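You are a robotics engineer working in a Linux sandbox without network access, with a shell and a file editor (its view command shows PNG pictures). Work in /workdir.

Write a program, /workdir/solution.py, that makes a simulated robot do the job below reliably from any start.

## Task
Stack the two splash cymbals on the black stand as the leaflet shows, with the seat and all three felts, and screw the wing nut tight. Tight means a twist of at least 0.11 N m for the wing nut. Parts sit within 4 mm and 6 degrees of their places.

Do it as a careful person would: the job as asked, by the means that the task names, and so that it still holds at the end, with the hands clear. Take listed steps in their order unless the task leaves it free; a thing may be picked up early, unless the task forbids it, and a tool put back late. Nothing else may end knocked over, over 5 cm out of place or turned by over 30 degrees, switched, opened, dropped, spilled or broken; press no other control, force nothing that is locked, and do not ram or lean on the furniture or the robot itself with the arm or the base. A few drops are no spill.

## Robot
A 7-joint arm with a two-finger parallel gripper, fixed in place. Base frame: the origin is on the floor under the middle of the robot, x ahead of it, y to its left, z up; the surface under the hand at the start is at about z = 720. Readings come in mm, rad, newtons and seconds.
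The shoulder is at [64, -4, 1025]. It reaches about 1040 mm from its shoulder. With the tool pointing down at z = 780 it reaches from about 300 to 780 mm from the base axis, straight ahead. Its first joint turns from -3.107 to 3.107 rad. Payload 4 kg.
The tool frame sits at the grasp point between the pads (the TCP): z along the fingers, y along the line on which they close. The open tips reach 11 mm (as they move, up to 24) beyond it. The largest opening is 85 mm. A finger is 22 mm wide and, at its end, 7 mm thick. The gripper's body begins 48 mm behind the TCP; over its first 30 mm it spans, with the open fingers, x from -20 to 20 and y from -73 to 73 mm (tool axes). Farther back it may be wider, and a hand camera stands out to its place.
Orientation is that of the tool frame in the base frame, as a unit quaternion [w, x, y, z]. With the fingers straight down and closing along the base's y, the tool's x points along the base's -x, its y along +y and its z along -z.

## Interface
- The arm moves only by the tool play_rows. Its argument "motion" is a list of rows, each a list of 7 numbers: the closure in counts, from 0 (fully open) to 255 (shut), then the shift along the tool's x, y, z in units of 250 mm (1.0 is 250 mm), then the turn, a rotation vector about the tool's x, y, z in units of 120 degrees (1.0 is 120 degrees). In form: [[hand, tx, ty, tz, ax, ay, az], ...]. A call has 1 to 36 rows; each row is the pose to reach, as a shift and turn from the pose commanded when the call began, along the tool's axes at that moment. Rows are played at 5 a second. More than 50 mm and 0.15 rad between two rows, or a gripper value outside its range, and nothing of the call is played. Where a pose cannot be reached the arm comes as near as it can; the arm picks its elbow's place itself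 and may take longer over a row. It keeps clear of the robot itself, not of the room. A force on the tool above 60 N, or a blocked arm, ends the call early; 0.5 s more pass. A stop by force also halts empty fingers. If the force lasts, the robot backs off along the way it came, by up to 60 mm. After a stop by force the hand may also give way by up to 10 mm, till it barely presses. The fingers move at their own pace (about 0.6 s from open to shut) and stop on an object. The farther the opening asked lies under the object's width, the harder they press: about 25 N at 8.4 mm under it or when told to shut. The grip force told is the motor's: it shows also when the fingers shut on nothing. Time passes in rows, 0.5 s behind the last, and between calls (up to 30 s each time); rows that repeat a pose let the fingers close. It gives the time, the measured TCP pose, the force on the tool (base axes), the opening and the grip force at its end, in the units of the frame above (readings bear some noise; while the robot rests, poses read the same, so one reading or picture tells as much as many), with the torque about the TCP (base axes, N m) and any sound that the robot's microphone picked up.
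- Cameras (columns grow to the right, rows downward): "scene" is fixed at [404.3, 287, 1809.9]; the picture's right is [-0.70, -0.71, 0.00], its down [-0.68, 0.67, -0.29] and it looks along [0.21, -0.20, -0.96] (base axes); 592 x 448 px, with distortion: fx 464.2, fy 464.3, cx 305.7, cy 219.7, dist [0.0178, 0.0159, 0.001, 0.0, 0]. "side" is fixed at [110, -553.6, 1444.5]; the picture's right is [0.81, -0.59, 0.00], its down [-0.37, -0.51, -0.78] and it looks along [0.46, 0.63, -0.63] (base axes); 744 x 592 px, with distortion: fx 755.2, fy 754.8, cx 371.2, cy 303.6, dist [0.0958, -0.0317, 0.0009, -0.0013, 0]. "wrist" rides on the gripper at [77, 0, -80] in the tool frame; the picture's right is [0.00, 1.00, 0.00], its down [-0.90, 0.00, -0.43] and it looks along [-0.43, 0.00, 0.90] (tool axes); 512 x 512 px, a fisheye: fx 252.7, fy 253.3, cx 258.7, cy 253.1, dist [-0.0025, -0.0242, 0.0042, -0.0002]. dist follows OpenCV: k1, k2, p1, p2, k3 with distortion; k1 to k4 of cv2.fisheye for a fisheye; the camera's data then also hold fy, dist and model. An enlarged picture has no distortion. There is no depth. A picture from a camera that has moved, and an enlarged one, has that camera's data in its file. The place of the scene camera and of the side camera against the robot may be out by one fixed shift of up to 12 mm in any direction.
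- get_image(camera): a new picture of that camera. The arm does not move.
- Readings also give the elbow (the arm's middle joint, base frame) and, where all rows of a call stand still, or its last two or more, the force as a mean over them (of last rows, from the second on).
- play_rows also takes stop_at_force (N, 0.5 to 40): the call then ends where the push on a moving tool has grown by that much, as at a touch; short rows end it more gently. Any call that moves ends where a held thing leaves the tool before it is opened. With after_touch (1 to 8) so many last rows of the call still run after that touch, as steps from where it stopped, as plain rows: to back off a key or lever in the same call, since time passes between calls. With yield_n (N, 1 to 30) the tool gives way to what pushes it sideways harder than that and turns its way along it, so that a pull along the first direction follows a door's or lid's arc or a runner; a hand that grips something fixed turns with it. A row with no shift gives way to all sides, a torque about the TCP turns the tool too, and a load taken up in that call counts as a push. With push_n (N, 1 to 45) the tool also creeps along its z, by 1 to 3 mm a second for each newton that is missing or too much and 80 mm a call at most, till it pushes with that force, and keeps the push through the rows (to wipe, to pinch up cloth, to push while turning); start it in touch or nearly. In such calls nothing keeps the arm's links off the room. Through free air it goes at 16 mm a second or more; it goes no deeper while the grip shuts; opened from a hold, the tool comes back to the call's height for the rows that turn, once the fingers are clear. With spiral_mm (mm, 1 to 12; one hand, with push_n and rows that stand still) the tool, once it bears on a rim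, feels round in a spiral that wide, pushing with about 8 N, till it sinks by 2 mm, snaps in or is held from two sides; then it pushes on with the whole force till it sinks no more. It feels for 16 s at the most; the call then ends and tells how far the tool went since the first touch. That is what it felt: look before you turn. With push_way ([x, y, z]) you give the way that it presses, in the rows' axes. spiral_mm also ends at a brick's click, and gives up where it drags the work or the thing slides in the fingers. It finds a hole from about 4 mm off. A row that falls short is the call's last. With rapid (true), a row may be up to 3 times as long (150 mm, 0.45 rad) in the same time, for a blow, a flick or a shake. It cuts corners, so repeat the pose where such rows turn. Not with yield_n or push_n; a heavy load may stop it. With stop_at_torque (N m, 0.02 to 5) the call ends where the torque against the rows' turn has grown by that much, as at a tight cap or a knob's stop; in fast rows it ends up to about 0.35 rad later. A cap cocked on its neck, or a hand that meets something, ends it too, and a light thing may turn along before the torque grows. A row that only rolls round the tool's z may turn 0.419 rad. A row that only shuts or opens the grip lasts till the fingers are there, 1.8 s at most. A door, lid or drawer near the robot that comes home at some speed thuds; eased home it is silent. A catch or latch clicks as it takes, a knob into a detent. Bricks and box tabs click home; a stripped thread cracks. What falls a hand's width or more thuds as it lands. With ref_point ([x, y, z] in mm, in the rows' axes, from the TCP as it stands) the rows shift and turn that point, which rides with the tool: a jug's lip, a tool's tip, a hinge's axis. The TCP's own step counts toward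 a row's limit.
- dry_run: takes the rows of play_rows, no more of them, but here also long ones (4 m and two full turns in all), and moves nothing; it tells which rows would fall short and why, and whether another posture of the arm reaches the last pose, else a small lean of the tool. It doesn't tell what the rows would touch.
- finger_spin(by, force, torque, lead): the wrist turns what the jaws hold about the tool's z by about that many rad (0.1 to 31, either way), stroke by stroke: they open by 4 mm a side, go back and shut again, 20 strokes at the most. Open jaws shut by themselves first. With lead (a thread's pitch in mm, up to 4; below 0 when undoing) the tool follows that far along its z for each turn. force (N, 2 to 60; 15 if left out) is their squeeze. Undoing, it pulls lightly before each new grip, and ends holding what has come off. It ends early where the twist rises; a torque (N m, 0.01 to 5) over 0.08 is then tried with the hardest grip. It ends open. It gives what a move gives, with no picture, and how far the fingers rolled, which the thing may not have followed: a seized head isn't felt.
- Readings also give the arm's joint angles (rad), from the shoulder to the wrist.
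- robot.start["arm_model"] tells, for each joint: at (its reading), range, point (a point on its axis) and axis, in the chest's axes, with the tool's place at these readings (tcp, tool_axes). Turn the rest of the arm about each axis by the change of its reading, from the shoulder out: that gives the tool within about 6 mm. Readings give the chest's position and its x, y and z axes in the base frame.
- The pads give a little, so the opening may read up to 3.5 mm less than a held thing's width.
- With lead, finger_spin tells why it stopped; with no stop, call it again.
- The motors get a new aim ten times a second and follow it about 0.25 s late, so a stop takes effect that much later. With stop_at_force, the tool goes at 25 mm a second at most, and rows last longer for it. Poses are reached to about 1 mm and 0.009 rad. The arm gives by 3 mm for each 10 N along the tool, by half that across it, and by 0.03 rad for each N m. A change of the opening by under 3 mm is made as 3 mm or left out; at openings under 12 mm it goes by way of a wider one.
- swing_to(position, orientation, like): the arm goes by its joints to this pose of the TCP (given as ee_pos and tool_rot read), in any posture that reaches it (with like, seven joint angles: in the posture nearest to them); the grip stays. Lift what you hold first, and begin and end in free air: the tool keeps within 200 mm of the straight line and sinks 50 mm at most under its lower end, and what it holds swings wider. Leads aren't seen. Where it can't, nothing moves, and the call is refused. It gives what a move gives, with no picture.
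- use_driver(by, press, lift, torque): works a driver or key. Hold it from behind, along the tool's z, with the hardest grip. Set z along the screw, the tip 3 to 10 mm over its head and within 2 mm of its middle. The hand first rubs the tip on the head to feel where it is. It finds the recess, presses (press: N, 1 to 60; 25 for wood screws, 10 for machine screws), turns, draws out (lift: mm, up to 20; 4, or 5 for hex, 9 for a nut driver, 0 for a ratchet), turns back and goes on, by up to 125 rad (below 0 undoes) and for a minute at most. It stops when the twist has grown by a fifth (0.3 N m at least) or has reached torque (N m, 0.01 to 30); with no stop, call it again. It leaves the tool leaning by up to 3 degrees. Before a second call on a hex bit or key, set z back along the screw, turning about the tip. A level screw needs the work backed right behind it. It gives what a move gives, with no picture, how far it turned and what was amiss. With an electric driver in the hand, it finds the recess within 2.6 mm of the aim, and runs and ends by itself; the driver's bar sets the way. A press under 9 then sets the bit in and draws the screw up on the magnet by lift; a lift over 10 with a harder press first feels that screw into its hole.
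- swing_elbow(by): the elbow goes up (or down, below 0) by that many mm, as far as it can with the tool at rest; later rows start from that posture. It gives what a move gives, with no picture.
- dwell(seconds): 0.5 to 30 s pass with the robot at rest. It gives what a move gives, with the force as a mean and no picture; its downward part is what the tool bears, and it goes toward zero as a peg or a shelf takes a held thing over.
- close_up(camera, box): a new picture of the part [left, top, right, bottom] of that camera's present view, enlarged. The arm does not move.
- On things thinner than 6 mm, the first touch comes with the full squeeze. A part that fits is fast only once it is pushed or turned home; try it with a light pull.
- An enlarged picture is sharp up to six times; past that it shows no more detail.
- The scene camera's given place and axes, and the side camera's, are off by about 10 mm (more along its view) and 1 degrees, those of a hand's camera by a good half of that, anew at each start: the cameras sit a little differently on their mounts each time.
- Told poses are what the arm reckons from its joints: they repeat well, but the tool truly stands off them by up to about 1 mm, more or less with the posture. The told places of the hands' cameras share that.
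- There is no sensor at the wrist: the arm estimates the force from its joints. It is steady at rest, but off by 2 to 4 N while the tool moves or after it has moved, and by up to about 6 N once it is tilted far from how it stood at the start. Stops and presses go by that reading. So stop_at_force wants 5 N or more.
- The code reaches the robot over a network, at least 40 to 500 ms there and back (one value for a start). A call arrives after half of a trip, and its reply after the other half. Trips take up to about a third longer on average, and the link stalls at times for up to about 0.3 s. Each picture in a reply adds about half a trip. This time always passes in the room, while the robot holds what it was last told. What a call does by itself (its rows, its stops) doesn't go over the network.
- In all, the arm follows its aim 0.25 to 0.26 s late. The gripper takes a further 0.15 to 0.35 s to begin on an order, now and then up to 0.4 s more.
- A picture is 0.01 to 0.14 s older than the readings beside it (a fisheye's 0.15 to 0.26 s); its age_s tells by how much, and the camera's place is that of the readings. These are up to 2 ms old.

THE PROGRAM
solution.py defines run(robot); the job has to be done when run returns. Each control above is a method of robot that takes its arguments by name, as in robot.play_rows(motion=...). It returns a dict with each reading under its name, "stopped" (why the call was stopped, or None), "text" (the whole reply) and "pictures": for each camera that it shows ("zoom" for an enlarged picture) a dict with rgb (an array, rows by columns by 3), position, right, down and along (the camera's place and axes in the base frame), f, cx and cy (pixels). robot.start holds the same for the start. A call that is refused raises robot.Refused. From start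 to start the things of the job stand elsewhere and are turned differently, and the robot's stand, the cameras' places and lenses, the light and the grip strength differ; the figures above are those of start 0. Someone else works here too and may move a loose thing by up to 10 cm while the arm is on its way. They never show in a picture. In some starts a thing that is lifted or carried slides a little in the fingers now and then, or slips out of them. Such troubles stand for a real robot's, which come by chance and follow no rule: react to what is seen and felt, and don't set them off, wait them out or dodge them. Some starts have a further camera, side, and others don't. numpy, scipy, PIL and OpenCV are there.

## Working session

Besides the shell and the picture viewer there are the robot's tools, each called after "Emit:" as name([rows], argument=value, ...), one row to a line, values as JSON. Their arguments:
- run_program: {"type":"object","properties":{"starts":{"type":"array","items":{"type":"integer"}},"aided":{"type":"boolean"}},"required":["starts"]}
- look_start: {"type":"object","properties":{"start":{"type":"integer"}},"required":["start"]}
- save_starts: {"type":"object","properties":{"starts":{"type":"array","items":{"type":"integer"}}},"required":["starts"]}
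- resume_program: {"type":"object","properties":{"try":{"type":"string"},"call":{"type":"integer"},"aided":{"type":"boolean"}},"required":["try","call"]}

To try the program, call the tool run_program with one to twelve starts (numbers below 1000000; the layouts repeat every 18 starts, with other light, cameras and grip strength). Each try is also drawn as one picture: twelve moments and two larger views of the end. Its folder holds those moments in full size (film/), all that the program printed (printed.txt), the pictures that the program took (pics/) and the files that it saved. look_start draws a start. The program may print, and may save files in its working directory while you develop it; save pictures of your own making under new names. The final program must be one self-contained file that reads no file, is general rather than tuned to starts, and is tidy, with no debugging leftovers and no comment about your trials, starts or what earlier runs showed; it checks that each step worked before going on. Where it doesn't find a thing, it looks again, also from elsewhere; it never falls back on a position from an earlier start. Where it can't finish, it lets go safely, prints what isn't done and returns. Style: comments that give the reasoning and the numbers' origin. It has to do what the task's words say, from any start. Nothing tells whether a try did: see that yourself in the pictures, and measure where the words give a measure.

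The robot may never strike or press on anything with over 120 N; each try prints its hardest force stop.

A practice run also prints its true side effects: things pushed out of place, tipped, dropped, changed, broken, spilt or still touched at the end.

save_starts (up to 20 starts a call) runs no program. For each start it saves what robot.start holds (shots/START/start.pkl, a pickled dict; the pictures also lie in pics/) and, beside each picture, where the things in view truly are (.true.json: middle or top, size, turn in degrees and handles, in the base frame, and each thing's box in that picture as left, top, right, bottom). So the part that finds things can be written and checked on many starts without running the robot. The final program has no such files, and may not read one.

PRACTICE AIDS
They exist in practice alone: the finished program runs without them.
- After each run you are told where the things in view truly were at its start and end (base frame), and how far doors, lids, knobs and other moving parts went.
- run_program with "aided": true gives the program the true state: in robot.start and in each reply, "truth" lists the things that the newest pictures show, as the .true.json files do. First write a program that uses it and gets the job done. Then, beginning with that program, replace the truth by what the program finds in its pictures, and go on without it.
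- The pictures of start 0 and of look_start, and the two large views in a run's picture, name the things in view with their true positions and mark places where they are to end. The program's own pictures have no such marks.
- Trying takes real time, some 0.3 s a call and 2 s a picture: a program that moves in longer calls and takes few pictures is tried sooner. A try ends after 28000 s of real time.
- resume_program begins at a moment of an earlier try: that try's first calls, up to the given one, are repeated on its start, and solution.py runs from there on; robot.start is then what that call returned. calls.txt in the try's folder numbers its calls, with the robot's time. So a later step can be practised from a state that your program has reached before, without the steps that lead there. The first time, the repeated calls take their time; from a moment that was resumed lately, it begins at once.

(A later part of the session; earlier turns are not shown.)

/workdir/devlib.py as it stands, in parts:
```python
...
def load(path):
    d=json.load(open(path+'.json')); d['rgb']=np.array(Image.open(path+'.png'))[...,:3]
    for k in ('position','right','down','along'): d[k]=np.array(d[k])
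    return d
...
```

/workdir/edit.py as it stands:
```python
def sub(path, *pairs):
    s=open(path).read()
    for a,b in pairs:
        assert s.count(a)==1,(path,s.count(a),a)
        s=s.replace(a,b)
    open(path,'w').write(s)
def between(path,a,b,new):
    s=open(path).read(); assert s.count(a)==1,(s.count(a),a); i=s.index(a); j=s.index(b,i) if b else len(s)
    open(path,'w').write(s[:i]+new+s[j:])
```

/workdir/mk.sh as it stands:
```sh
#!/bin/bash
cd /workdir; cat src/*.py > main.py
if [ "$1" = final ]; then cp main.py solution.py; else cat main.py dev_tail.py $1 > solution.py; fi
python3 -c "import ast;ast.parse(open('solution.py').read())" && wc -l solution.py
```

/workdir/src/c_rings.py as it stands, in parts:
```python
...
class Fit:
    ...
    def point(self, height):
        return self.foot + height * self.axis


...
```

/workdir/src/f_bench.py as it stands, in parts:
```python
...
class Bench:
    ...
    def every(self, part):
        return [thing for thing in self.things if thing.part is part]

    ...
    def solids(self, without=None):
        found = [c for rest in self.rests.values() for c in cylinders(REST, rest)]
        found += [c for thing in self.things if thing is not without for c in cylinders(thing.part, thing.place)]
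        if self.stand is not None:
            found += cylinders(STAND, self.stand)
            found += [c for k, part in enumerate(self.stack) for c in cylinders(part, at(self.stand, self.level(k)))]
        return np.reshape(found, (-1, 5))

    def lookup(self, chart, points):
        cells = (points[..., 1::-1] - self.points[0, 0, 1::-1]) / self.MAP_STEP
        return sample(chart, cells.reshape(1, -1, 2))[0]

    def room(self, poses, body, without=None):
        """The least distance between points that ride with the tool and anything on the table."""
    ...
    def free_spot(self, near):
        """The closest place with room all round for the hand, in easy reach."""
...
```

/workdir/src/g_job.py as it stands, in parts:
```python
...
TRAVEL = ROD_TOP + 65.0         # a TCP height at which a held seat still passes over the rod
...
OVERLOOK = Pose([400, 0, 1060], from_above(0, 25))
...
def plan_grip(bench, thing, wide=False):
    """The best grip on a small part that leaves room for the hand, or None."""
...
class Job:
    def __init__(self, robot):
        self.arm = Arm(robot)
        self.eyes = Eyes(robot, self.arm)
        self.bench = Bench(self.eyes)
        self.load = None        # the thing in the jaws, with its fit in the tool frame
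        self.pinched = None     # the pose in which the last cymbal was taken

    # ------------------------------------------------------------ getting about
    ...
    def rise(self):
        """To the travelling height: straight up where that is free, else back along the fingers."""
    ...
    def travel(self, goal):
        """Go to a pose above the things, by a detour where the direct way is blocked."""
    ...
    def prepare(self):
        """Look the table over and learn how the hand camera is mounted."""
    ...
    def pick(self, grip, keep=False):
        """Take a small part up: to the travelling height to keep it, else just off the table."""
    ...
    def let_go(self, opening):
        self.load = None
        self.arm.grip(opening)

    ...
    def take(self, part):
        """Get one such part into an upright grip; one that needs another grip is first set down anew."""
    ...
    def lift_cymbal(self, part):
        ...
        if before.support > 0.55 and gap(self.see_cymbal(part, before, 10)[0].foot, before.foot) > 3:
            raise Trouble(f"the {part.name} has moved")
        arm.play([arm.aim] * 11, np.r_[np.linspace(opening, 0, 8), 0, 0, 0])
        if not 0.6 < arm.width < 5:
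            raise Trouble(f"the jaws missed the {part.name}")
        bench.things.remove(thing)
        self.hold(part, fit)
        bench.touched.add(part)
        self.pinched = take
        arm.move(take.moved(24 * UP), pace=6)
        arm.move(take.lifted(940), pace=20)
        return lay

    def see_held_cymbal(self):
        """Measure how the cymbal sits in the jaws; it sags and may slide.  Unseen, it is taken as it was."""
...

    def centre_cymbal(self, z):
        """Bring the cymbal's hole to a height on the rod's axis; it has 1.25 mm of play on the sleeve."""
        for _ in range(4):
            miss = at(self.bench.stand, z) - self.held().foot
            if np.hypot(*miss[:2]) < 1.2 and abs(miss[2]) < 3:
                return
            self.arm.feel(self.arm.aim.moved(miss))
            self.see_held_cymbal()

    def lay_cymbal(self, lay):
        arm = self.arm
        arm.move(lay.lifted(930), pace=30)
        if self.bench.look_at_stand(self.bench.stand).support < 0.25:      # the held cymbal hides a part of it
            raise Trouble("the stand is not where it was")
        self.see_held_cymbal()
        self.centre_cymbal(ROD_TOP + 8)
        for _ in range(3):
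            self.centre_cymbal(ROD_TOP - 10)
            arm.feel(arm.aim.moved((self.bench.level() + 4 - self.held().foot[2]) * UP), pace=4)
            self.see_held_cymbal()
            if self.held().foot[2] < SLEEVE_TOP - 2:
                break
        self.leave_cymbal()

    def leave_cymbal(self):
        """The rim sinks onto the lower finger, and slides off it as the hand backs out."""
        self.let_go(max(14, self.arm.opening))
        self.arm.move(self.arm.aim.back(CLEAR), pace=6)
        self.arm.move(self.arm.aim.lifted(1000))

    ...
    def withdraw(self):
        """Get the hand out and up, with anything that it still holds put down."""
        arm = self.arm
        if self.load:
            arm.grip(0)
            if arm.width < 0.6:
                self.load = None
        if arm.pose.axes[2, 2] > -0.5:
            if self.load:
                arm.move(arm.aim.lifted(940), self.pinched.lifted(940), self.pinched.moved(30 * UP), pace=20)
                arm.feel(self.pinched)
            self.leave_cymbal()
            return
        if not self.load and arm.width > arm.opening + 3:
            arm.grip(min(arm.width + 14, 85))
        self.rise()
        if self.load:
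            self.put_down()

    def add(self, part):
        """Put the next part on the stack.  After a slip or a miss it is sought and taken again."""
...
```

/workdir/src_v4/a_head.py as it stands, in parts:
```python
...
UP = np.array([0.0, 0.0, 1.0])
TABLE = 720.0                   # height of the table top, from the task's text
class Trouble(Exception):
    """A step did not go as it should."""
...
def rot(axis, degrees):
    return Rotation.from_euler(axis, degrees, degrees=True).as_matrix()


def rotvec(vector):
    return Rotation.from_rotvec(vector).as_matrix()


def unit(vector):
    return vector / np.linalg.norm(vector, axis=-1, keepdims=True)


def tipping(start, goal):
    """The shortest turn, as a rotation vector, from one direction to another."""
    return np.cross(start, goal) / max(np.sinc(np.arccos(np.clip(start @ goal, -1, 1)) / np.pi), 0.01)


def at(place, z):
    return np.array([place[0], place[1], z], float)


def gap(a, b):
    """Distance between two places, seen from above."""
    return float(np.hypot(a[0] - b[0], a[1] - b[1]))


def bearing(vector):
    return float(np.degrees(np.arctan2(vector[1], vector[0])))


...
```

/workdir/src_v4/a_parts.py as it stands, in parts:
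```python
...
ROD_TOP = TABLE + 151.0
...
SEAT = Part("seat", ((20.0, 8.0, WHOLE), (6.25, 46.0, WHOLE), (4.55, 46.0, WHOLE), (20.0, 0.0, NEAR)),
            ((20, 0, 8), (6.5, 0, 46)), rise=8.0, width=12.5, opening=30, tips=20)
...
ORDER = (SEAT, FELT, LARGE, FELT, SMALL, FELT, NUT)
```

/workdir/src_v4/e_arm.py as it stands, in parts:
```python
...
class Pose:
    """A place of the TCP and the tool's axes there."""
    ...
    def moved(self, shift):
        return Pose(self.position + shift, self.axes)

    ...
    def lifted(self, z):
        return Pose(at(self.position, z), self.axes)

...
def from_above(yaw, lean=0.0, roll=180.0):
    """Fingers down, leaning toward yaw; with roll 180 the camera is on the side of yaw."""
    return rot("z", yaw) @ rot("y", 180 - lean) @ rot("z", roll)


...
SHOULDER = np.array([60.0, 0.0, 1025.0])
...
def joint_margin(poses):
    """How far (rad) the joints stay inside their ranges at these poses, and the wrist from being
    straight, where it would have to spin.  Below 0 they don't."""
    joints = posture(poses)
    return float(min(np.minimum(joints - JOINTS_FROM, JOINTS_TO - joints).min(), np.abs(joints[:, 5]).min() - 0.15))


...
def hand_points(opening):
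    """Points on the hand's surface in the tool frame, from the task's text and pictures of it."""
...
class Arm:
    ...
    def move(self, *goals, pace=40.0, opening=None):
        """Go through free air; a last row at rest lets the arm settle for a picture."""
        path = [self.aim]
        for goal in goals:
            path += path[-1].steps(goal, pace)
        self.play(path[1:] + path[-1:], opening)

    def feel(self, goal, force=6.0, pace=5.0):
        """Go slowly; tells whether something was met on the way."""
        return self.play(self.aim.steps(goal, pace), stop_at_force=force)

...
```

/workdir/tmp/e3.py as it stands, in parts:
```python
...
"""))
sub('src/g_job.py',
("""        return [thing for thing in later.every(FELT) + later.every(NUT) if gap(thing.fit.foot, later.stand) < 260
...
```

```bash
cd /workdir && cat > x_seat.py <<'E'

_X={'drops':0,'back':set()}
_thread=Job.thread
def _th(job,part):
    arm=job.arm
    if part is SEAT and _X['drops']<3:
        rng=np.random.default_rng(int(abs(job.bench.stand[0]*10))+_X['drops'])
        spot=job.bench.free_spot(at(arm.pose.position,TABLE)+np.r_[rng.uniform(-100,100,2),0])
        job.travel(Pose(at(spot,TRAVEL),from_above(bearing(spot-SHOULDER)+rng.uniform(-90,90))))
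        arm.move(Pose(at(spot,880),arm.aim.axes@rot('y',rng.uniform(35,50)*rng.choice([-1,1]))))
        job.let_go(85); arm.move(Pose(at(spot,TRAVEL),from_above(bearing(spot-SHOULDER)))); _X['drops']+=1
        raise Trouble('DROPPED on purpose')
    return _thread(job,part)
Job.thread=_th
_lay=Job.lay_cymbal
def _ly(job,lay):
    if job.load.part.name not in _X['back']:
        _X['back'].add(job.load.part.name); job.arm.move(lay.lifted(930),pace=30); raise Trouble('BACK on purpose')
    return _lay(job,lay)
Job.lay_cymbal=_ly
def _run(robot):
    job=Job(robot); job.prepare()
    for part in ORDER[:5]: job.add(part)
    job.withdraw(); job.travel(OVERLOOK)
E
./mk.sh x_seat.py
```

```text
1809 solution.py
```

Emit:
run_program(starts=[96,40,42,44,45,49], aided=true)

```text
start 96: the program ran to its end; ended at 471 s after 267 calls; force stops 0; side effects: none; picture: runs/028_start96/film.png
truly, at the start (base frame, mm): cymbal stand middle [642.0, 75.0, 795.0], turned -103.0 degrees; cymbal seat middle [476.0, 37.0, 743.0], turned 171.0 degrees; cymbal felt middle [414.0, -95.0, 726.0], turned -23.0 degrees; large splash cymbal middle [630.0, 398.0, 780.0], turned -126.0 degrees; cymbal felt middle [479.0, -98.0, 726.0], turned -3.0 degrees; small splash cymbal middle [700.0, -224.0, 781.0], turned -78.0 degrees; cymbal felt middle [576.0, 242.0, 726.0], turned -25.0 degrees; wing nut middle [642.0, -99.0, 732.0], turned 129.0 degrees; cymbal rest middle [630.0, 398.0, 760.0], turned -126.0 degrees
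truly, at the end (base frame, mm): cymbal stand middle [642.0, 75.0, 795.0], turned -103.0 degrees; cymbal seat middle [643.0, 75.0, 828.0], turned 157.0 degrees; cymbal felt middle [643.0, 75.0, 819.0], turned 4.0 degrees; large splash cymbal middle [642.0, 75.0, 816.0], turned -132.0 degrees; cymbal felt middle [642.0, 75.0, 834.0], turned 10.0 degrees; small splash cymbal middle [642.0, 74.0, 832.0], turned -79.0 degrees; cymbal felt middle [576.0, 242.0, 726.0], turned -25.0 degrees; wing nut middle [642.0, -99.0, 732.0], turned 129.0 degrees
With the seat: the seat is no longer where it was.  Looking again.
With the seat: DROPPED on purpose.  Looking again.
With the seat: DROPPED on purpose.  Looking again.
With the seat: DROPPED on purpose.  Looking again.
With the large cymbal: BACK on purpose.  Looking again.
With the small cymbal: BACK on purpose.  Looking again.

start 40: the program ran to its end; ended at 493 s after 284 calls; force stops 0; side effects: none; picture: runs/028_start40/film.png
truly, at the start (base frame, mm): cymbal stand middle [681.0, -7.0, 795.0], turned -95.0 degrees; cymbal seat middle [761.0, 128.0, 743.0], turned 107.0 degrees; cymbal felt middle [848.0, -40.0, 726.0], turned 19.0 degrees; large splash cymbal middle [717.0, 258.0, 780.0], turned -116.0 degrees; cymbal felt middle [545.0, 9.0, 726.0], turned -102.0 degrees; small splash cymbal middle [587.0, -208.0, 781.0], turned -96.0 degrees; cymbal felt middle [573.0, 208.0, 726.0], turned -6.0 degrees; wing nut middle [689.0, 141.0, 732.0], turned 153.0 degrees; cymbal rest middle [587.0, -208.0, 760.0], turned -96.0 degrees
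truly, at the end (base frame, mm): cymbal stand middle [681.0, -7.0, 795.0], turned -95.0 degrees; cymbal seat middle [681.0, -8.0, 828.0], turned -4.0 degrees; cymbal felt middle [680.0, -7.0, 819.0], turned 55.0 degrees; large splash cymbal middle [681.0, -8.0, 816.0], turned -115.0 degrees; cymbal felt middle [681.0, -8.0, 834.0], turned 103.0 degrees; small splash cymbal middle [680.0, -8.0, 832.0], turned -96.0 degrees; cymbal felt middle [573.0, 208.0, 726.0], turned -6.0 degrees; wing nut middle [689.0, 141.0, 732.0], turned 153.0 degrees; cymbal rest middle [588.0, -207.0, 760.0], turned -96.0 degrees
With the seat: DROPPED on purpose.  Looking again.
With the seat: DROPPED on purpose.  Looking again.
With the seat: DROPPED on purpose.  Looking again.
With the large cymbal: BACK on purpose.  Looking again.
With the small cymbal: the small cymbal has moved.  Looking again.
With the small cymbal: BACK on purpose.  Looking again.

start 42: the program ran to its end; ended at 420 s after 237 calls; force stops 0; side effects: none; picture: runs/028_start42/film.png
truly, at the start (base frame, mm): cymbal stand middle [642.0, 75.0, 795.0], turned -103.0 degrees; cymbal seat middle [476.0, 37.0, 743.0], turned 171.0 degrees; cymbal felt middle [414.0, -95.0, 726.0], turned -23.0 degrees; large splash cymbal middle [630.0, 398.0, 780.0], turned -126.0 degrees; cymbal felt middle [479.0, -98.0, 726.0], turned -3.0 degrees; small splash cymbal middle [700.0, -224.0, 781.0], turned -78.0 degrees; cymbal felt middle [576.0, 242.0, 726.0], turned -25.0 degrees; wing nut middle [642.0, -99.0, 732.0], turned 129.0 degrees; cymbal rest middle [630.0, 398.0, 760.0], turned -126.0 degrees
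truly, at the end (base frame, mm): cymbal stand middle [642.0, 75.0, 795.0], turned -103.0 degrees; cymbal seat middle [643.0, 75.0, 828.0], turned -11.0 degrees; cymbal felt middle [642.0, 75.0, 819.0], turned 3.0 degrees; large splash cymbal middle [642.0, 75.0, 816.0], turned -131.0 degrees; cymbal felt middle [643.0, 75.0, 834.0], turned 23.0 degrees; small splash cymbal middle [642.0, 74.0, 832.0], turned -80.0 degrees; cymbal felt middle [576.0, 242.0, 726.0], turned -25.0 degrees; wing nut middle [642.0, -99.0, 732.0], turned 129.0 degrees
With the seat: DROPPED on purpose.  Looking again.
With the seat: DROPPED on purpose.  Looking again.
With the seat: DROPPED on purpose.  Looking again.
With the large cymbal: BACK on purpose.  Looking again.
With the small cymbal: BACK on purpose.  Looking again.

start 44: the program ran to its end; ended at 689 s after 393 calls; force stops 0; side effects: none; picture: runs/028_start44/film.png
truly, at the start (base frame, mm): cymbal stand middle [633.0, 9.0, 795.0], turned -93.0 degrees; cymbal seat middle [468.0, -88.0, 743.0], turned 169.0 degrees; cymbal felt middle [604.0, 246.0, 726.0], turned 46.0 degrees; large splash cymbal middle [498.0, 246.0, 780.0], turned -72.0 degrees; cymbal felt middle [782.0, -108.0, 726.0], turned -118.0 degrees; small splash cymbal middle [570.0, -287.0, 781.0], turned -92.0 degrees; cymbal felt middle [675.0, -133.0, 726.0], turned 83.0 degrees; wing nut middle [333.0, -193.0, 732.0], turned 66.0 degrees; cymbal rest middle [498.0, 246.0, 760.0], turned -72.0 degrees; pin cap middle [461.0, 735.0, 726.0], turned -90.0 degrees
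truly, at the end (base frame, mm): cymbal stand middle [633.0, 9.0, 796.0], turned -93.0 degrees; cymbal seat middle [633.0, 9.0, 828.0], turned 68.0 degrees; cymbal felt middle [604.0, 246.0, 726.0], turned 46.0 degrees; large splash cymbal middle [503.0, 245.0, 788.0], turned -74.0 degrees; cymbal felt middle [782.0, -108.0, 726.0], turned -118.0 degrees; small splash cymbal middle [570.0, -287.0, 781.0], turned -92.0 degrees; cymbal felt middle [633.0, 9.0, 820.0], turned 96.0 degrees; wing nut middle [333.0, -193.0, 732.0], turned 66.0 degrees; cymbal rest middle [498.0, 246.0, 760.0], turned -72.0 degrees
With the seat: DROPPED on purpose.  Looking again.
With the seat: DROPPED on purpose.  Looking again.
With the seat: DROPPED on purpose.  Looking again.
With the large cymbal: BACK on purpose.  Looking again.
With the large cymbal: the large cymbal is not on its rest.  Looking again.
With the large cymbal: the large cymbal is not on its rest.  Looking again.
With the large cymbal: the large cymbal is not on its rest.  Looking again.
With the large cymbal: the large cymbal is not on its rest.  Looking again.
With the large cymbal: the large cymbal is not on its rest.  Looking again.
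With the large cymbal: the large cymbal is not on its rest.  Looking again.
With the large cymbal: the large cymbal is not on its rest.  Looking again.
With the large cymbal: the large cymbal is not on its rest.  Looking again.
With the large cymbal: the large cymbal is not on its rest.  Looking again.
With the large cymbal: the large cymbal is not on its rest.  Looking again.
With the large cymbal: the large cymbal is not on its rest.  Looking again.
With the large cymbal: the large cymbal is not on its rest.  Looking again.
With the large cymbal: the large cymbal is not on its rest.  Looking again.
With the large cymbal: the large cymbal is not on its rest.  Looking again.
Traceback (most recent call last):
  File "solution.py", line 1780, in run
    try: _run(_Rob(robot))
         ~~~~^^^^^^^^^^^^^
  File "solution.py", line 1808, in _run
    for part in ORDER[:5]: job.add(part)
                           ~~~~~~~^^^^^^
  File "solution.py", line 1672, in add
    raise Trouble(f"the {part.name} could not be put on")
<run_path>.Trouble: the large cymbal could not be put on

start 45: the program ran to its end; ended at 436 s after 236 calls; force stops 0; side effects: none; picture: runs/028_start45/film.png
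truly, at the start (base frame, mm): cymbal stand middle [711.0, 27.0, 795.0], turned -98.0 degrees; cymbal seat middle [455.0, 236.0, 743.0], turned 101.0 degrees; cymbal felt middle [564.0, 67.0, 726.0], turned -95.0 degrees; large splash cymbal middle [517.0, 408.0, 780.0], turned -97.0 degrees; cymbal felt middle [555.0, -39.0, 726.0], turned 130.0 degrees; small splash cymbal middle [548.0, -189.0, 781.0], turned -81.0 degrees; cymbal felt middle [469.0, 30.0, 726.0], turned 131.0 degrees; wing nut middle [378.0, -103.0, 732.0], turned 129.0 degrees; cymbal rest middle [548.0, -189.0, 760.0], turned -81.0 degrees
truly, at the end (base frame, mm): cymbal stand middle [711.0, 27.0, 795.0], turned -98.0 degrees; cymbal seat middle [711.0, 26.0, 828.0], turned 53.0 degrees; cymbal felt middle [564.0, 67.0, 726.0], turned -95.0 degrees; large splash cymbal middle [711.0, 27.0, 816.0], turned -112.0 degrees; cymbal felt middle [711.0, 26.0, 834.0], turned 90.0 degrees; small splash cymbal middle [711.0, 26.0, 832.0], turned -81.0 degrees; cymbal felt middle [710.0, 26.0, 819.0], turned 131.0 degrees; wing nut middle [378.0, -103.0, 732.0], turned 129.0 degrees; cymbal rest middle [549.0, -188.0, 760.0], turned -81.0 degrees
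truly, parts that move: window handle turns from 0 (shut) to 90 (open) degrees: 0 at the start, 0 to 0 on the way, 0 at the end
With the seat: DROPPED on purpose.  Looking again.
With the seat: DROPPED on purpose.  Looking again.
With the seat: DROPPED on purpose.  Looking again.
With the large cymbal: BACK on purpose.  Looking again.
With the small cymbal: BACK on purpose.  Looking again.

start 49: the program ran to its end; ended at 444 s after 259 calls; force stops 0; side effects: none; picture: runs/028_start49/film.png
truly, at the start (base frame, mm): cymbal stand middle [729.0, 95.0, 795.0], turned -87.0 degrees; cymbal seat middle [720.0, 280.0, 743.0], turned 117.0 degrees; cymbal felt middle [659.0, -264.0, 726.0], turned 65.0 degrees; large splash cymbal middle [588.0, 357.0, 780.0], turned -71.0 degrees; cymbal felt middle [473.0, -99.0, 726.0], turned 109.0 degrees; small splash cymbal middle [538.0, -250.0, 781.0], turned -109.0 degrees; cymbal felt middle [511.0, 43.0, 726.0], turned 149.0 degrees; wing nut middle [610.0, 88.0, 732.0], turned -63.0 degrees; cymbal rest middle [588.0, 357.0, 760.0], turned -71.0 degrees
truly, at the end (base frame, mm): cymbal stand middle [729.0, 95.0, 795.0], turned -87.0 degrees; cymbal seat middle [730.0, 96.0, 828.0], turned 160.0 degrees; cymbal felt middle [659.0, -264.0, 726.0], turned 65.0 degrees; large splash cymbal middle [729.0, 96.0, 816.0], turned -68.0 degrees; cymbal felt middle [729.0, 96.0, 819.0], turned 132.0 degrees; small splash cymbal middle [730.0, 96.0, 832.0], turned -111.0 degrees; cymbal felt middle [730.0, 96.0, 834.0], turned 139.0 degrees; wing nut middle [610.0, 88.0, 732.0], turned -63.0 degrees; cymbal rest middle [539.0, -250.0, 760.0], turned -109.0 degrees
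With the seat: DROPPED on purpose.  Looking again.
With the seat: DROPPED on purpose.  Looking again.
With the seat: DROPPED on purpose.  Looking again.
With the large cymbal: BACK on purpose.  Looking again.
With the small cymbal: BACK on purpose.  Looking again.
```

```bash
cd /workdir; for s in 96 40 42 44 45 49; do echo == $s; grep -E "TRUE cymbal seat|PRINT|GRIP seat|PLAN_YAW" runs/028_start$s/log.txt | awk '/BACK/{exit} /TRUE/{l=$0;next} {if(l)print l; l=""; print}' | grep -vE "PLAN_YAW" | sed -E 's/ +/ /g; s/array.*//; s/yaw.*//' | cut -c1-90 | tr '\n' '|' | sed 's/cymbal seat//g; s/PRINT With the seat://g; s/on purpose. Looking again.//g'; echo; done
```

```text
== 96
 7.4 TRUE  [476.0, 37.0, 743.0] tilt 0 | 33.3 GRIP seat [474.9 36.4 720. ] (0, 62, | 38.6 TRUE  [558.0, -6.0, 743.0] tilt 0 | 38.6  the seat is no longer where it was. Looking again.| 44.3 GRIP seat [557.7 -7.9 720. ] (0, 23, | 65.0 TRUE  [368.0, 88.0, 743.0] tilt 0 | 67.6  DROPPED | 69.8 GRIP seat [367. 84.8 720. ] (0, 99, | 90.8 TRUE  [439.0, -27.0, 733.0] tilt 109 | 94.0  DROPPED | 96.1 GRIP seat [449.8 -10.6 741.2] (15, 26, | 113.7 TRUE  [433.0, -36.0, 778.0] tilt 109 | 133.6 TRUE  [427.0, 25.0, 743.0] tilt 0 | 145.2 GRIP seat [426. 22.5 720. ] (0, 58, | 164.3 TRUE  [324.0, 84.0, 743.0] tilt 0 | 166.7  DROPPED | 168.8 GRIP seat [322.6 80.7 720. ] (0, 99, | 181.8 TRUE  [324.0, 81.0, 916.0] tilt 0 | 192.4 TRUE  [643.0, 75.0, 828.0] tilt 0 |
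== 40
 8.3 TRUE  [761.0, 128.0, 743.0] tilt 0 | 33.5 GRIP seat [762.2 128.5 720. ] (15, 15, | 47.0 TRUE  [760.0, 115.0, 788.0] tilt 0 | 50.7 TRUE  [501.0, 120.0, 743.0] tilt 0 | 59.7 GRIP seat [500.8 121.2 720. ] (0, 57, | 81.3 TRUE  [485.0, 73.0, 743.0] tilt 0 | 84.7  DROPPED | 87.3 GRIP seat [484.7 73.8 720. ] (0, 39, | 106.2 TRUE  [390.0, -48.0, 743.0] tilt 0 | 108.1  DROPPED | 110.3 GRIP seat [388.6 -46.4 720. ] (0, 88, | 128.8 TRUE  [499.0, -70.0, 743.0] tilt 0 | 131.2  DROPPED | 133.4 GRIP seat [498.4 -69. 720. ] (0, 36, | 147.2 TRUE  [499.0, -69.0, 915.0] tilt 0 | 156.8 TRUE  [681.0, -8.0, 828.0] tilt 0 |
== 42
 7.9 TRUE  [476.0, 37.0, 743.0] tilt 0 | 36.0 GRIP seat [476. 38.2 720. ] (0, 62, | 57.3 TRUE  [424.0, 90.0, 743.0] tilt 0 | 60.2  DROPPED | 62.4 GRIP seat [424.8 89.1 720. ] (0, 94, | 84.0 TRUE  [451.0, 110.0, 743.0] tilt 0 | 87.1  DROPPED | 89.2 GRIP seat [451.2 109.5 720. ] (0, 86, | 112.2 TRUE  [329.0, 210.0, 743.0] tilt 0 | 115.2  DROPPED | 117.4 GRIP seat [329.6 209.6 720. ] (0, 99, | 133.0 TRUE  [329.0, 208.0, 915.0] tilt 1 | 143.3 TRUE  [643.0, 75.0, 828.0] tilt 0 |
== 44
 7.4 TRUE  [468.0, -88.0, 743.0] tilt 0 | 51.4 GRIP seat [466.4 -87.3 720. ] (0, 77, | 76.2 TRUE  [545.0, -93.0, 743.0] tilt 0 | 79.5  DROPPED | 82.3 GRIP seat [543.5 -93.8 720. ] (0, 39, | 108.1 TRUE  [577.0, -156.0, 743.0] tilt 0 | 110.9  DROPPED | 113.7 GRIP seat [ 575.1 -157. 720. ] (0, 15, | 141.7 TRUE  [497.0, -211.0, 743.0] tilt 0 | 145.4  DROPPED | 148.3 GRIP seat [ 495.1 -212. 720. ] (0, 13, | 172.9 TRUE  [497.0, -211.0, 912.0] tilt 1 | 189.9 TRUE  [633.0, 9.0, 828.0] tilt 0 |
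== 45
 7.6 TRUE  [455.0, 236.0, 743.0] tilt 0 | 36.2 GRIP seat [452.7 237.1 720. ] (0, 37, | 59.5 TRUE  [505.0, 141.0, 743.0] tilt 0 | 63.0  DROPPED | 65.9 GRIP seat [503.4 140. 720. ] (0, 46, | 89.3 TRUE  [362.0, 276.0, 743.0] tilt 0 | 92.4  DROPPED | 94.8 GRIP seat [359.3 274.8 720. ] (0, 69, | 118.4 TRUE  [493.0, 205.0, 743.0] tilt 0 | 121.5  DROPPED | 124.1 GRIP seat [490.6 203.6 720. ] (0, 48, | 138.9 TRUE  [494.0, 204.0, 915.0] tilt 0 | 149.3 TRUE  [711.0, 26.0, 828.0] tilt 0 |
== 49
 7.5 TRUE  [720.0, 280.0, 743.0] tilt 0 | 34.2 GRIP seat [721. 278.2 720. ] (15, 17, | 46.7 TRUE  [707.0, 280.0, 789.0] tilt 0 | 53.8 TRUE  [520.0, 170.0, 743.0] tilt 0 | 65.2 GRIP seat [521.4 168.2 720. ] (0, 45, | 84.5 TRUE  [523.0, 199.0, 743.0] tilt 0 | 87.0  DROPPED | 89.5 GRIP seat [523.3 197.2 720. ] (0, 28, | 111.2 TRUE  [544.0, 103.0, 743.0] tilt 0 | 114.0  DROPPED | 116.7 GRIP seat [544.5 101.5 720. ] (0, 22, | 137.5 TRUE  [362.0, 148.0, 743.0] tilt 0 | 140.1  DROPPED | 142.4 GRIP seat [362. 146. 720.] (0, 94, | 155.6 TRUE  [362.0, 146.0, 916.0] tilt 0 | 167.2 TRUE  [730.0, 96.0, 828.0] tilt 0 |
```

```bash
cd /workdir && sed -n '/CYMBAL/,/not on its rest/p' runs/028_start44/log.txt | grep -v "FIND\|close_up" | cut -c1-210 | head -50
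```

```text
 233.0    CYMBAL (-24.999999999999996, -40.0, np.float64(60.19168937515542), [[1.404499979595795, 1.314821897260491, 0.0, 1.7754255638594163, -1.8445561887407635, -1.502557957948739, -1.5211978393669663], [0.80
 244.9 #123 swing<<genexpr><travel 0  p [361.0, 310.2, 1000.2] F [-2.2, 0.2, -1.6] Tz 0.43 w 85.1 0.0 q3/7 0.024 -1.166 
 246.8 #124 move<lift_cymbal<add 4  p [361.2, 308.7, 889.8] F [-3.3, -0.1, -0.4] Tz 0.56 w 60.4 0.0 q3/7 0.016 -1.367 
 250.6 #128 move<lift_cymbal<add 4  p [360.9, 309.5, 796.4] F [-3.2, -0.7, -1.7] Tz 0.62 w 60.4 0.1 q3/7 0.023 -1.464 
 250.6       TRUE pin cap [461.0, 735.0, 726.0] tilt 0 yaw -90.0 [720.0, 733.0]
 253.7 #129 feel<lift_cymbal<add 7 {'stop_at_force': 8} p [409.6, 285.8, 792.2] F [-2.8, 0.5, -0.8] Tz 0.4 w 60.4 0.1 q3/7 0.079 -1.504 
 259.1 #131 lift_cymbal<add<_run 11  p [409.4, 286.9, 792.1] F [-3.0, -0.1, -0.4] Tz 0.4 w 1.5 31.8 q3/7 0.079 -1.501 
 259.1       TRUE large splash cymbal [498.0, 246.0, 783.0] tilt 12 yaw -73.0 [743.0, 823.0]
 261.3 #132 move<lift_cymbal<add 6  p [409.7, 286.7, 816.0] F [-2.8, 0.1, -3.4] Tz 0.35 w 1.5 31.8 q3/7 0.082 -1.478 
 261.3       TRUE large splash cymbal [499.0, 246.0, 806.0] tilt 13 yaw -73.0 [764.0, 848.0]
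 263.8 #133 move<lift_cymbal<add 8  p [409.3, 286.9, 940.2] F [-2.4, -0.3, -4.7] Tz 0.47 w 1.5 32.1 q3/7 0.077 -1.304 
 263.8       TRUE large splash cymbal [503.0, 247.0, 929.0] tilt 13 yaw -72.0 [887.0, 972.0]
 266.8 #134 move<_ly<add 10  p [557.7, 70.5, 929.7] F [-1.2, -0.4, -3.5] Tz 0.49 w 1.5 31.2 q3/7 0.311 -1.524 
 266.8       TRUE large splash cymbal [640.0, 5.0, 925.0] tilt 9 yaw -87.0 [891.0, 959.0]
 266.8 PRINT With the large cymbal: BACK on purpose.  Looking again.
 268.3 #135 grip<withdraw<add 3  p [558.0, 71.2, 929.2] F [-1.5, -0.3, -3.8] Tz 0.55 w 1.5 31.7 q3/7 0.311 -1.522 
 273.7 #136 move<withdraw<add 22  p [409.4, 287.3, 822.0] F [-3.7, 0.4, -3.9] Tz 0.64 w 1.5 32.2 q3/7 0.072 -1.473 
 273.7       TRUE large splash cymbal [506.0, 245.0, 810.0] tilt 13 yaw -72.0 [767.0, 854.0]
 276.1 #137 feel<withdraw<add 6 {'stop_at_force': 6.0} p [409.8, 287.1, 797.4] F [-3.0, 0.8, -0.8] Tz 0.45 w 1.5 31.7 q3/7 0.079 -1.494 STOP stopped in row 6: the force on the tool changed by as much as was ask
 276.1       TRUE large splash cymbal [506.0, 245.0, 789.0] tilt 11 yaw -72.0 [750.0, 828.0]
 278.1 #138 grip<let_go<leave_cymbal 3  p [409.7, 287.1, 796.6] F [-3.0, -0.1, -0.9] Tz 0.54 w 14.1 0.0 q3/7 0.073 -1.497 
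 278.1       TRUE large splash cymbal [505.0, 245.0, 788.0] tilt 15 yaw -72.0 [742.0, 834.0]
 281.2 #139 move<leave_cymbal<withdraw 11  p [360.7, 310.1, 801.6] F [-2.5, -0.4, -1.1] Tz 0.53 w 14.1 0.1 q3/7 0.023 -1.457 
 281.2       TRUE large splash cymbal [503.0, 245.0, 788.0] tilt 25 yaw -74.0 [721.0, 855.0]
 283.4 #140 move<leave_cymbal<withdraw 6  p [362.0, 308.4, 1000.2] F [-3.0, 0.3, -2.1] Tz 0.39 w 14.1 0.2 q3/7 0.033 -1.162 
 293.4 #141 swing<<genexpr><travel 0  p [400.0, 0.2, 1060.4] F [-2.4, -0.5, -1.0] Tz 0.11 w 14.1 0.1 q3/7 0.035 -0.012 
 295.7 #142 grip<overlook<add 3  p [399.9, 0.2, 1060.2] F [-2.6, -0.5, -1.1] Tz 0.1 w 85.1 0.1 q3/7 0.035 -0.01 
 295.7 #143 get_image wrist  wide<overlook<add
 295.7    BENCH [631.1   8.8 720. ] [('wing', [332.0, -192.0], 66.0), ('small', [569.0, -287.0], 0.0), ('felt', [781.0, -107.0], 0.0), ('felt', [602.0, 247.0], 0.0)] cpu 0.7
 295.7    IS_ON large cymbal False
 295.7 #146 get_image wrist  wide<overlook<survey
 295.7    BENCH [631.1   8.8 720. ] [('wing', [332.0, -192.0], 66.0), ('small', [570.0, -287.0], 0.0), ('felt', [781.0, -107.0], 0.0), ('felt', [602.0, 247.0], 0.0)] cpu 0.7
 303.2 #148 swing<<genexpr><travel 0  p [660.5, -179.9, 1019.7] F [-1.4, -0.7, -1.2] Tz 0.16 w 85.1 0.1 q3/7 0.005 0.066 
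 303.2 #149 get_image wrist  wide<survey<add
 303.2    BENCH [631.1   8.8 720. ] [('wing', [332.0, -192.0], 66.0), ('small', [568.0, -287.0], 0.0), ('felt', [781.0, -106.0], 0.0), ('felt', [601.0, 248.0], 0.0)] cpu 0.7
 308.0 #151 swing<<genexpr><travel 0  p [619.5, 220.6, 1020.3] F [-0.9, -0.4, -0.2] Tz -0.03 w 85.1 0.0 q3/7 -0.014 -0.049 
 308.0 #152 get_image wrist  wide<survey<add
 308.0    BENCH [631.1   8.8 720. ] [('wing', [332.0, -192.0], 66.0), ('small', [569.0, -290.0], 0.0), ('felt', [782.0, -108.0], 0.0), ('felt', [602.0, 247.0], 0.0)] cpu 0.7
 313.5 #154 swing<<genexpr><travel 0  p [359.0, -200.4, 1000.3] F [-2.1, -0.6, -0.6] Tz 0.22 w 85.1 0.1 q3/7 0.106 -0.035 
 313.5 #155 get_image wrist  wide<survey<add
 313.5    BENCH [631.1   8.8 720. ] [('wing', [332.0, -192.0], 66.0), ('small', [569.0, -286.0], 0.0), ('felt', [780.0, -107.0], 0.0), ('felt', [602.0, 248.0], 0.0)] cpu 0.7
 319.5 #157 swing<<genexpr><travel 0  p [359.5, 200.5, 1000.0] F [-1.4, -0.3, -1.2] Tz 0.06 w 85.1 0.1 q3/7 -0.457 0.021 
 319.5 #158 get_image wrist  wide<survey<add
 319.5    BENCH [631.1   8.8 720. ] [('wing', [332.0, -192.0], 66.0), ('small', [571.0, -290.0], 0.0), ('felt', [782.0, -108.0], 0.0), ('felt', [602.0, 247.0], 0.0)] cpu 0.7
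 319.5    GRIP felt [ 782.2 -108.1  720. ] (15, 16, array([-0.1,  1.1,  0. ,  1. ,  0. ,  0.8, -0. ]))
 319.5    GRIP felt [602.3 246.8 720. ] (0, 37, array([ 0.4,  1. ,  0. ,  1.3,  0. ,  0.9, -0.1]))
 319.5 PRINT With the large cymbal: the large cymbal is not on its rest.  Looking again.
```

```bash
cd /workdir && python3 - <<'E'
from edit import *
sub('src/g_job.py',
('''        self.pinched = None     # the pose in which the last cymbal was taken
''','''        self.pinched = None     # the pose in which the last cymbal was taken, and the place of its hole
'''),
('self.pinched = take\n','self.pinched = take, (before if before.support > 0.55 else thing.fit).foot\n'),
('''    def centre_cymbal(self, z):
        """Bring the cymbal's hole to a height on the rod's axis; it has 1.25 mm of play on the sleeve."""
        for _ in range(4):
            miss = at(self.bench.stand, z) - self.held().foot
''','''    def centre_cymbal(self, place, z):
        """Bring the cymbal's hole to a height over a place; it has 1.25 mm of play on the sleeve."""
        for _ in range(4):
            miss = at(place, z) - self.held().foot
'''),
('self.centre_cymbal(ROD_TOP + 8)','self.centre_cymbal(self.bench.stand, ROD_TOP + 8)'),
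('self.centre_cymbal(ROD_TOP - 10)','self.centre_cymbal(self.bench.stand, ROD_TOP - 10)'),
('''    def leave_cymbal(self):
''','''    def return_cymbal(self):
        """Lower the cymbal onto the pin of its rest again."""
        arm, (take, place) = self.arm, self.pinched
        arm.move(arm.aim.lifted(940), take.lifted(940), take.moved(30 * UP), pace=20)
        self.see_held_cymbal()
        self.centre_cymbal(place, self.held().foot[2])
        arm.feel(arm.aim.lifted(take.position[2]))

    def leave_cymbal(self):
'''),
('''                arm.move(arm.aim.lifted(940), self.pinched.lifted(940), self.pinched.moved(30 * UP), pace=20)
                arm.feel(self.pinched)
''','''                self.return_cymbal()
'''))
E
cat > x_seat2.py <<'E'

_X={'drops':0,'back':set(),'lean':False}
_ap=approaches
def approaches(thing,wide):
    if _X['lean']:
        for lean in (52,45,35): yield [(yaw,lean,roll,0) for yaw in range(0,360,10) for roll in (180,0)]
    else: yield from _ap(thing,wide)
_take=Job.take
def _tk(job,part):
    arm=job.arm; seats=job.bench.every(SEAT)
    if part is SEAT and _X['drops']<4 and seats and not seats[0].fallen:
        _X['lean']=True; grip=plan_grip(job.bench,seats[0]); _X['lean']=False
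        if grip:
            job.pick(grip); job.rise()
            rng=np.random.default_rng(int(abs(job.bench.stand[0]*10))+_X['drops'])
            for k in range(400):
                spot=np.array([rng.uniform(380,760),rng.uniform(-280,280),TABLE])
                b=job.bench
                if min(gap(spot,s)-s[2] for s in b.solids())<55 or b.lookup(b.to_wall,spot)[0]<80 or b.lookup(b.to_edge,spot)[0]<70: continue
                held=job.held(); ax=unit(tipping(held.axis,-arm.pose.axes[:,2]))
                axes=rot('z',rng.uniform(0,360))@rotvec(-ax*np.radians(78))@arm.pose.axes
                p=Pose(spot+38*UP-axes@job.load.fit.point(12),axes)
                path=[p.lifted(z) for z in np.linspace(p.position[2],TRAVEL,8)]
                if axes[2,2]<-0.6 and joint_margin(path)>0.05 and b.room(path,hand_points(50))>10: break
            job.travel(p.lifted(TRAVEL)); arm.move(p); job.let_go(50); arm.move(arm.aim.lifted(TRAVEL)); _X['drops']+=1
            raise Trouble('LAID on purpose')
    return _take(job,part)
Job.take=_tk
_lay=Job.lay_cymbal
def _ly(job,lay):
    if job.load.part.name not in _X['back']:
        _X['back'].add(job.load.part.name); job.arm.move(lay.lifted(930),pace=30); raise Trouble('BACK on purpose')
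    return _lay(job,lay)
Job.lay_cymbal=_ly
def _run(robot):
    job=Job(robot); job.prepare()
    for part in ORDER[:3]: job.add(part)
    job.withdraw(); job.travel(OVERLOOK)
E
./mk.sh x_seat2.py
```

```text
1830 solution.py
```

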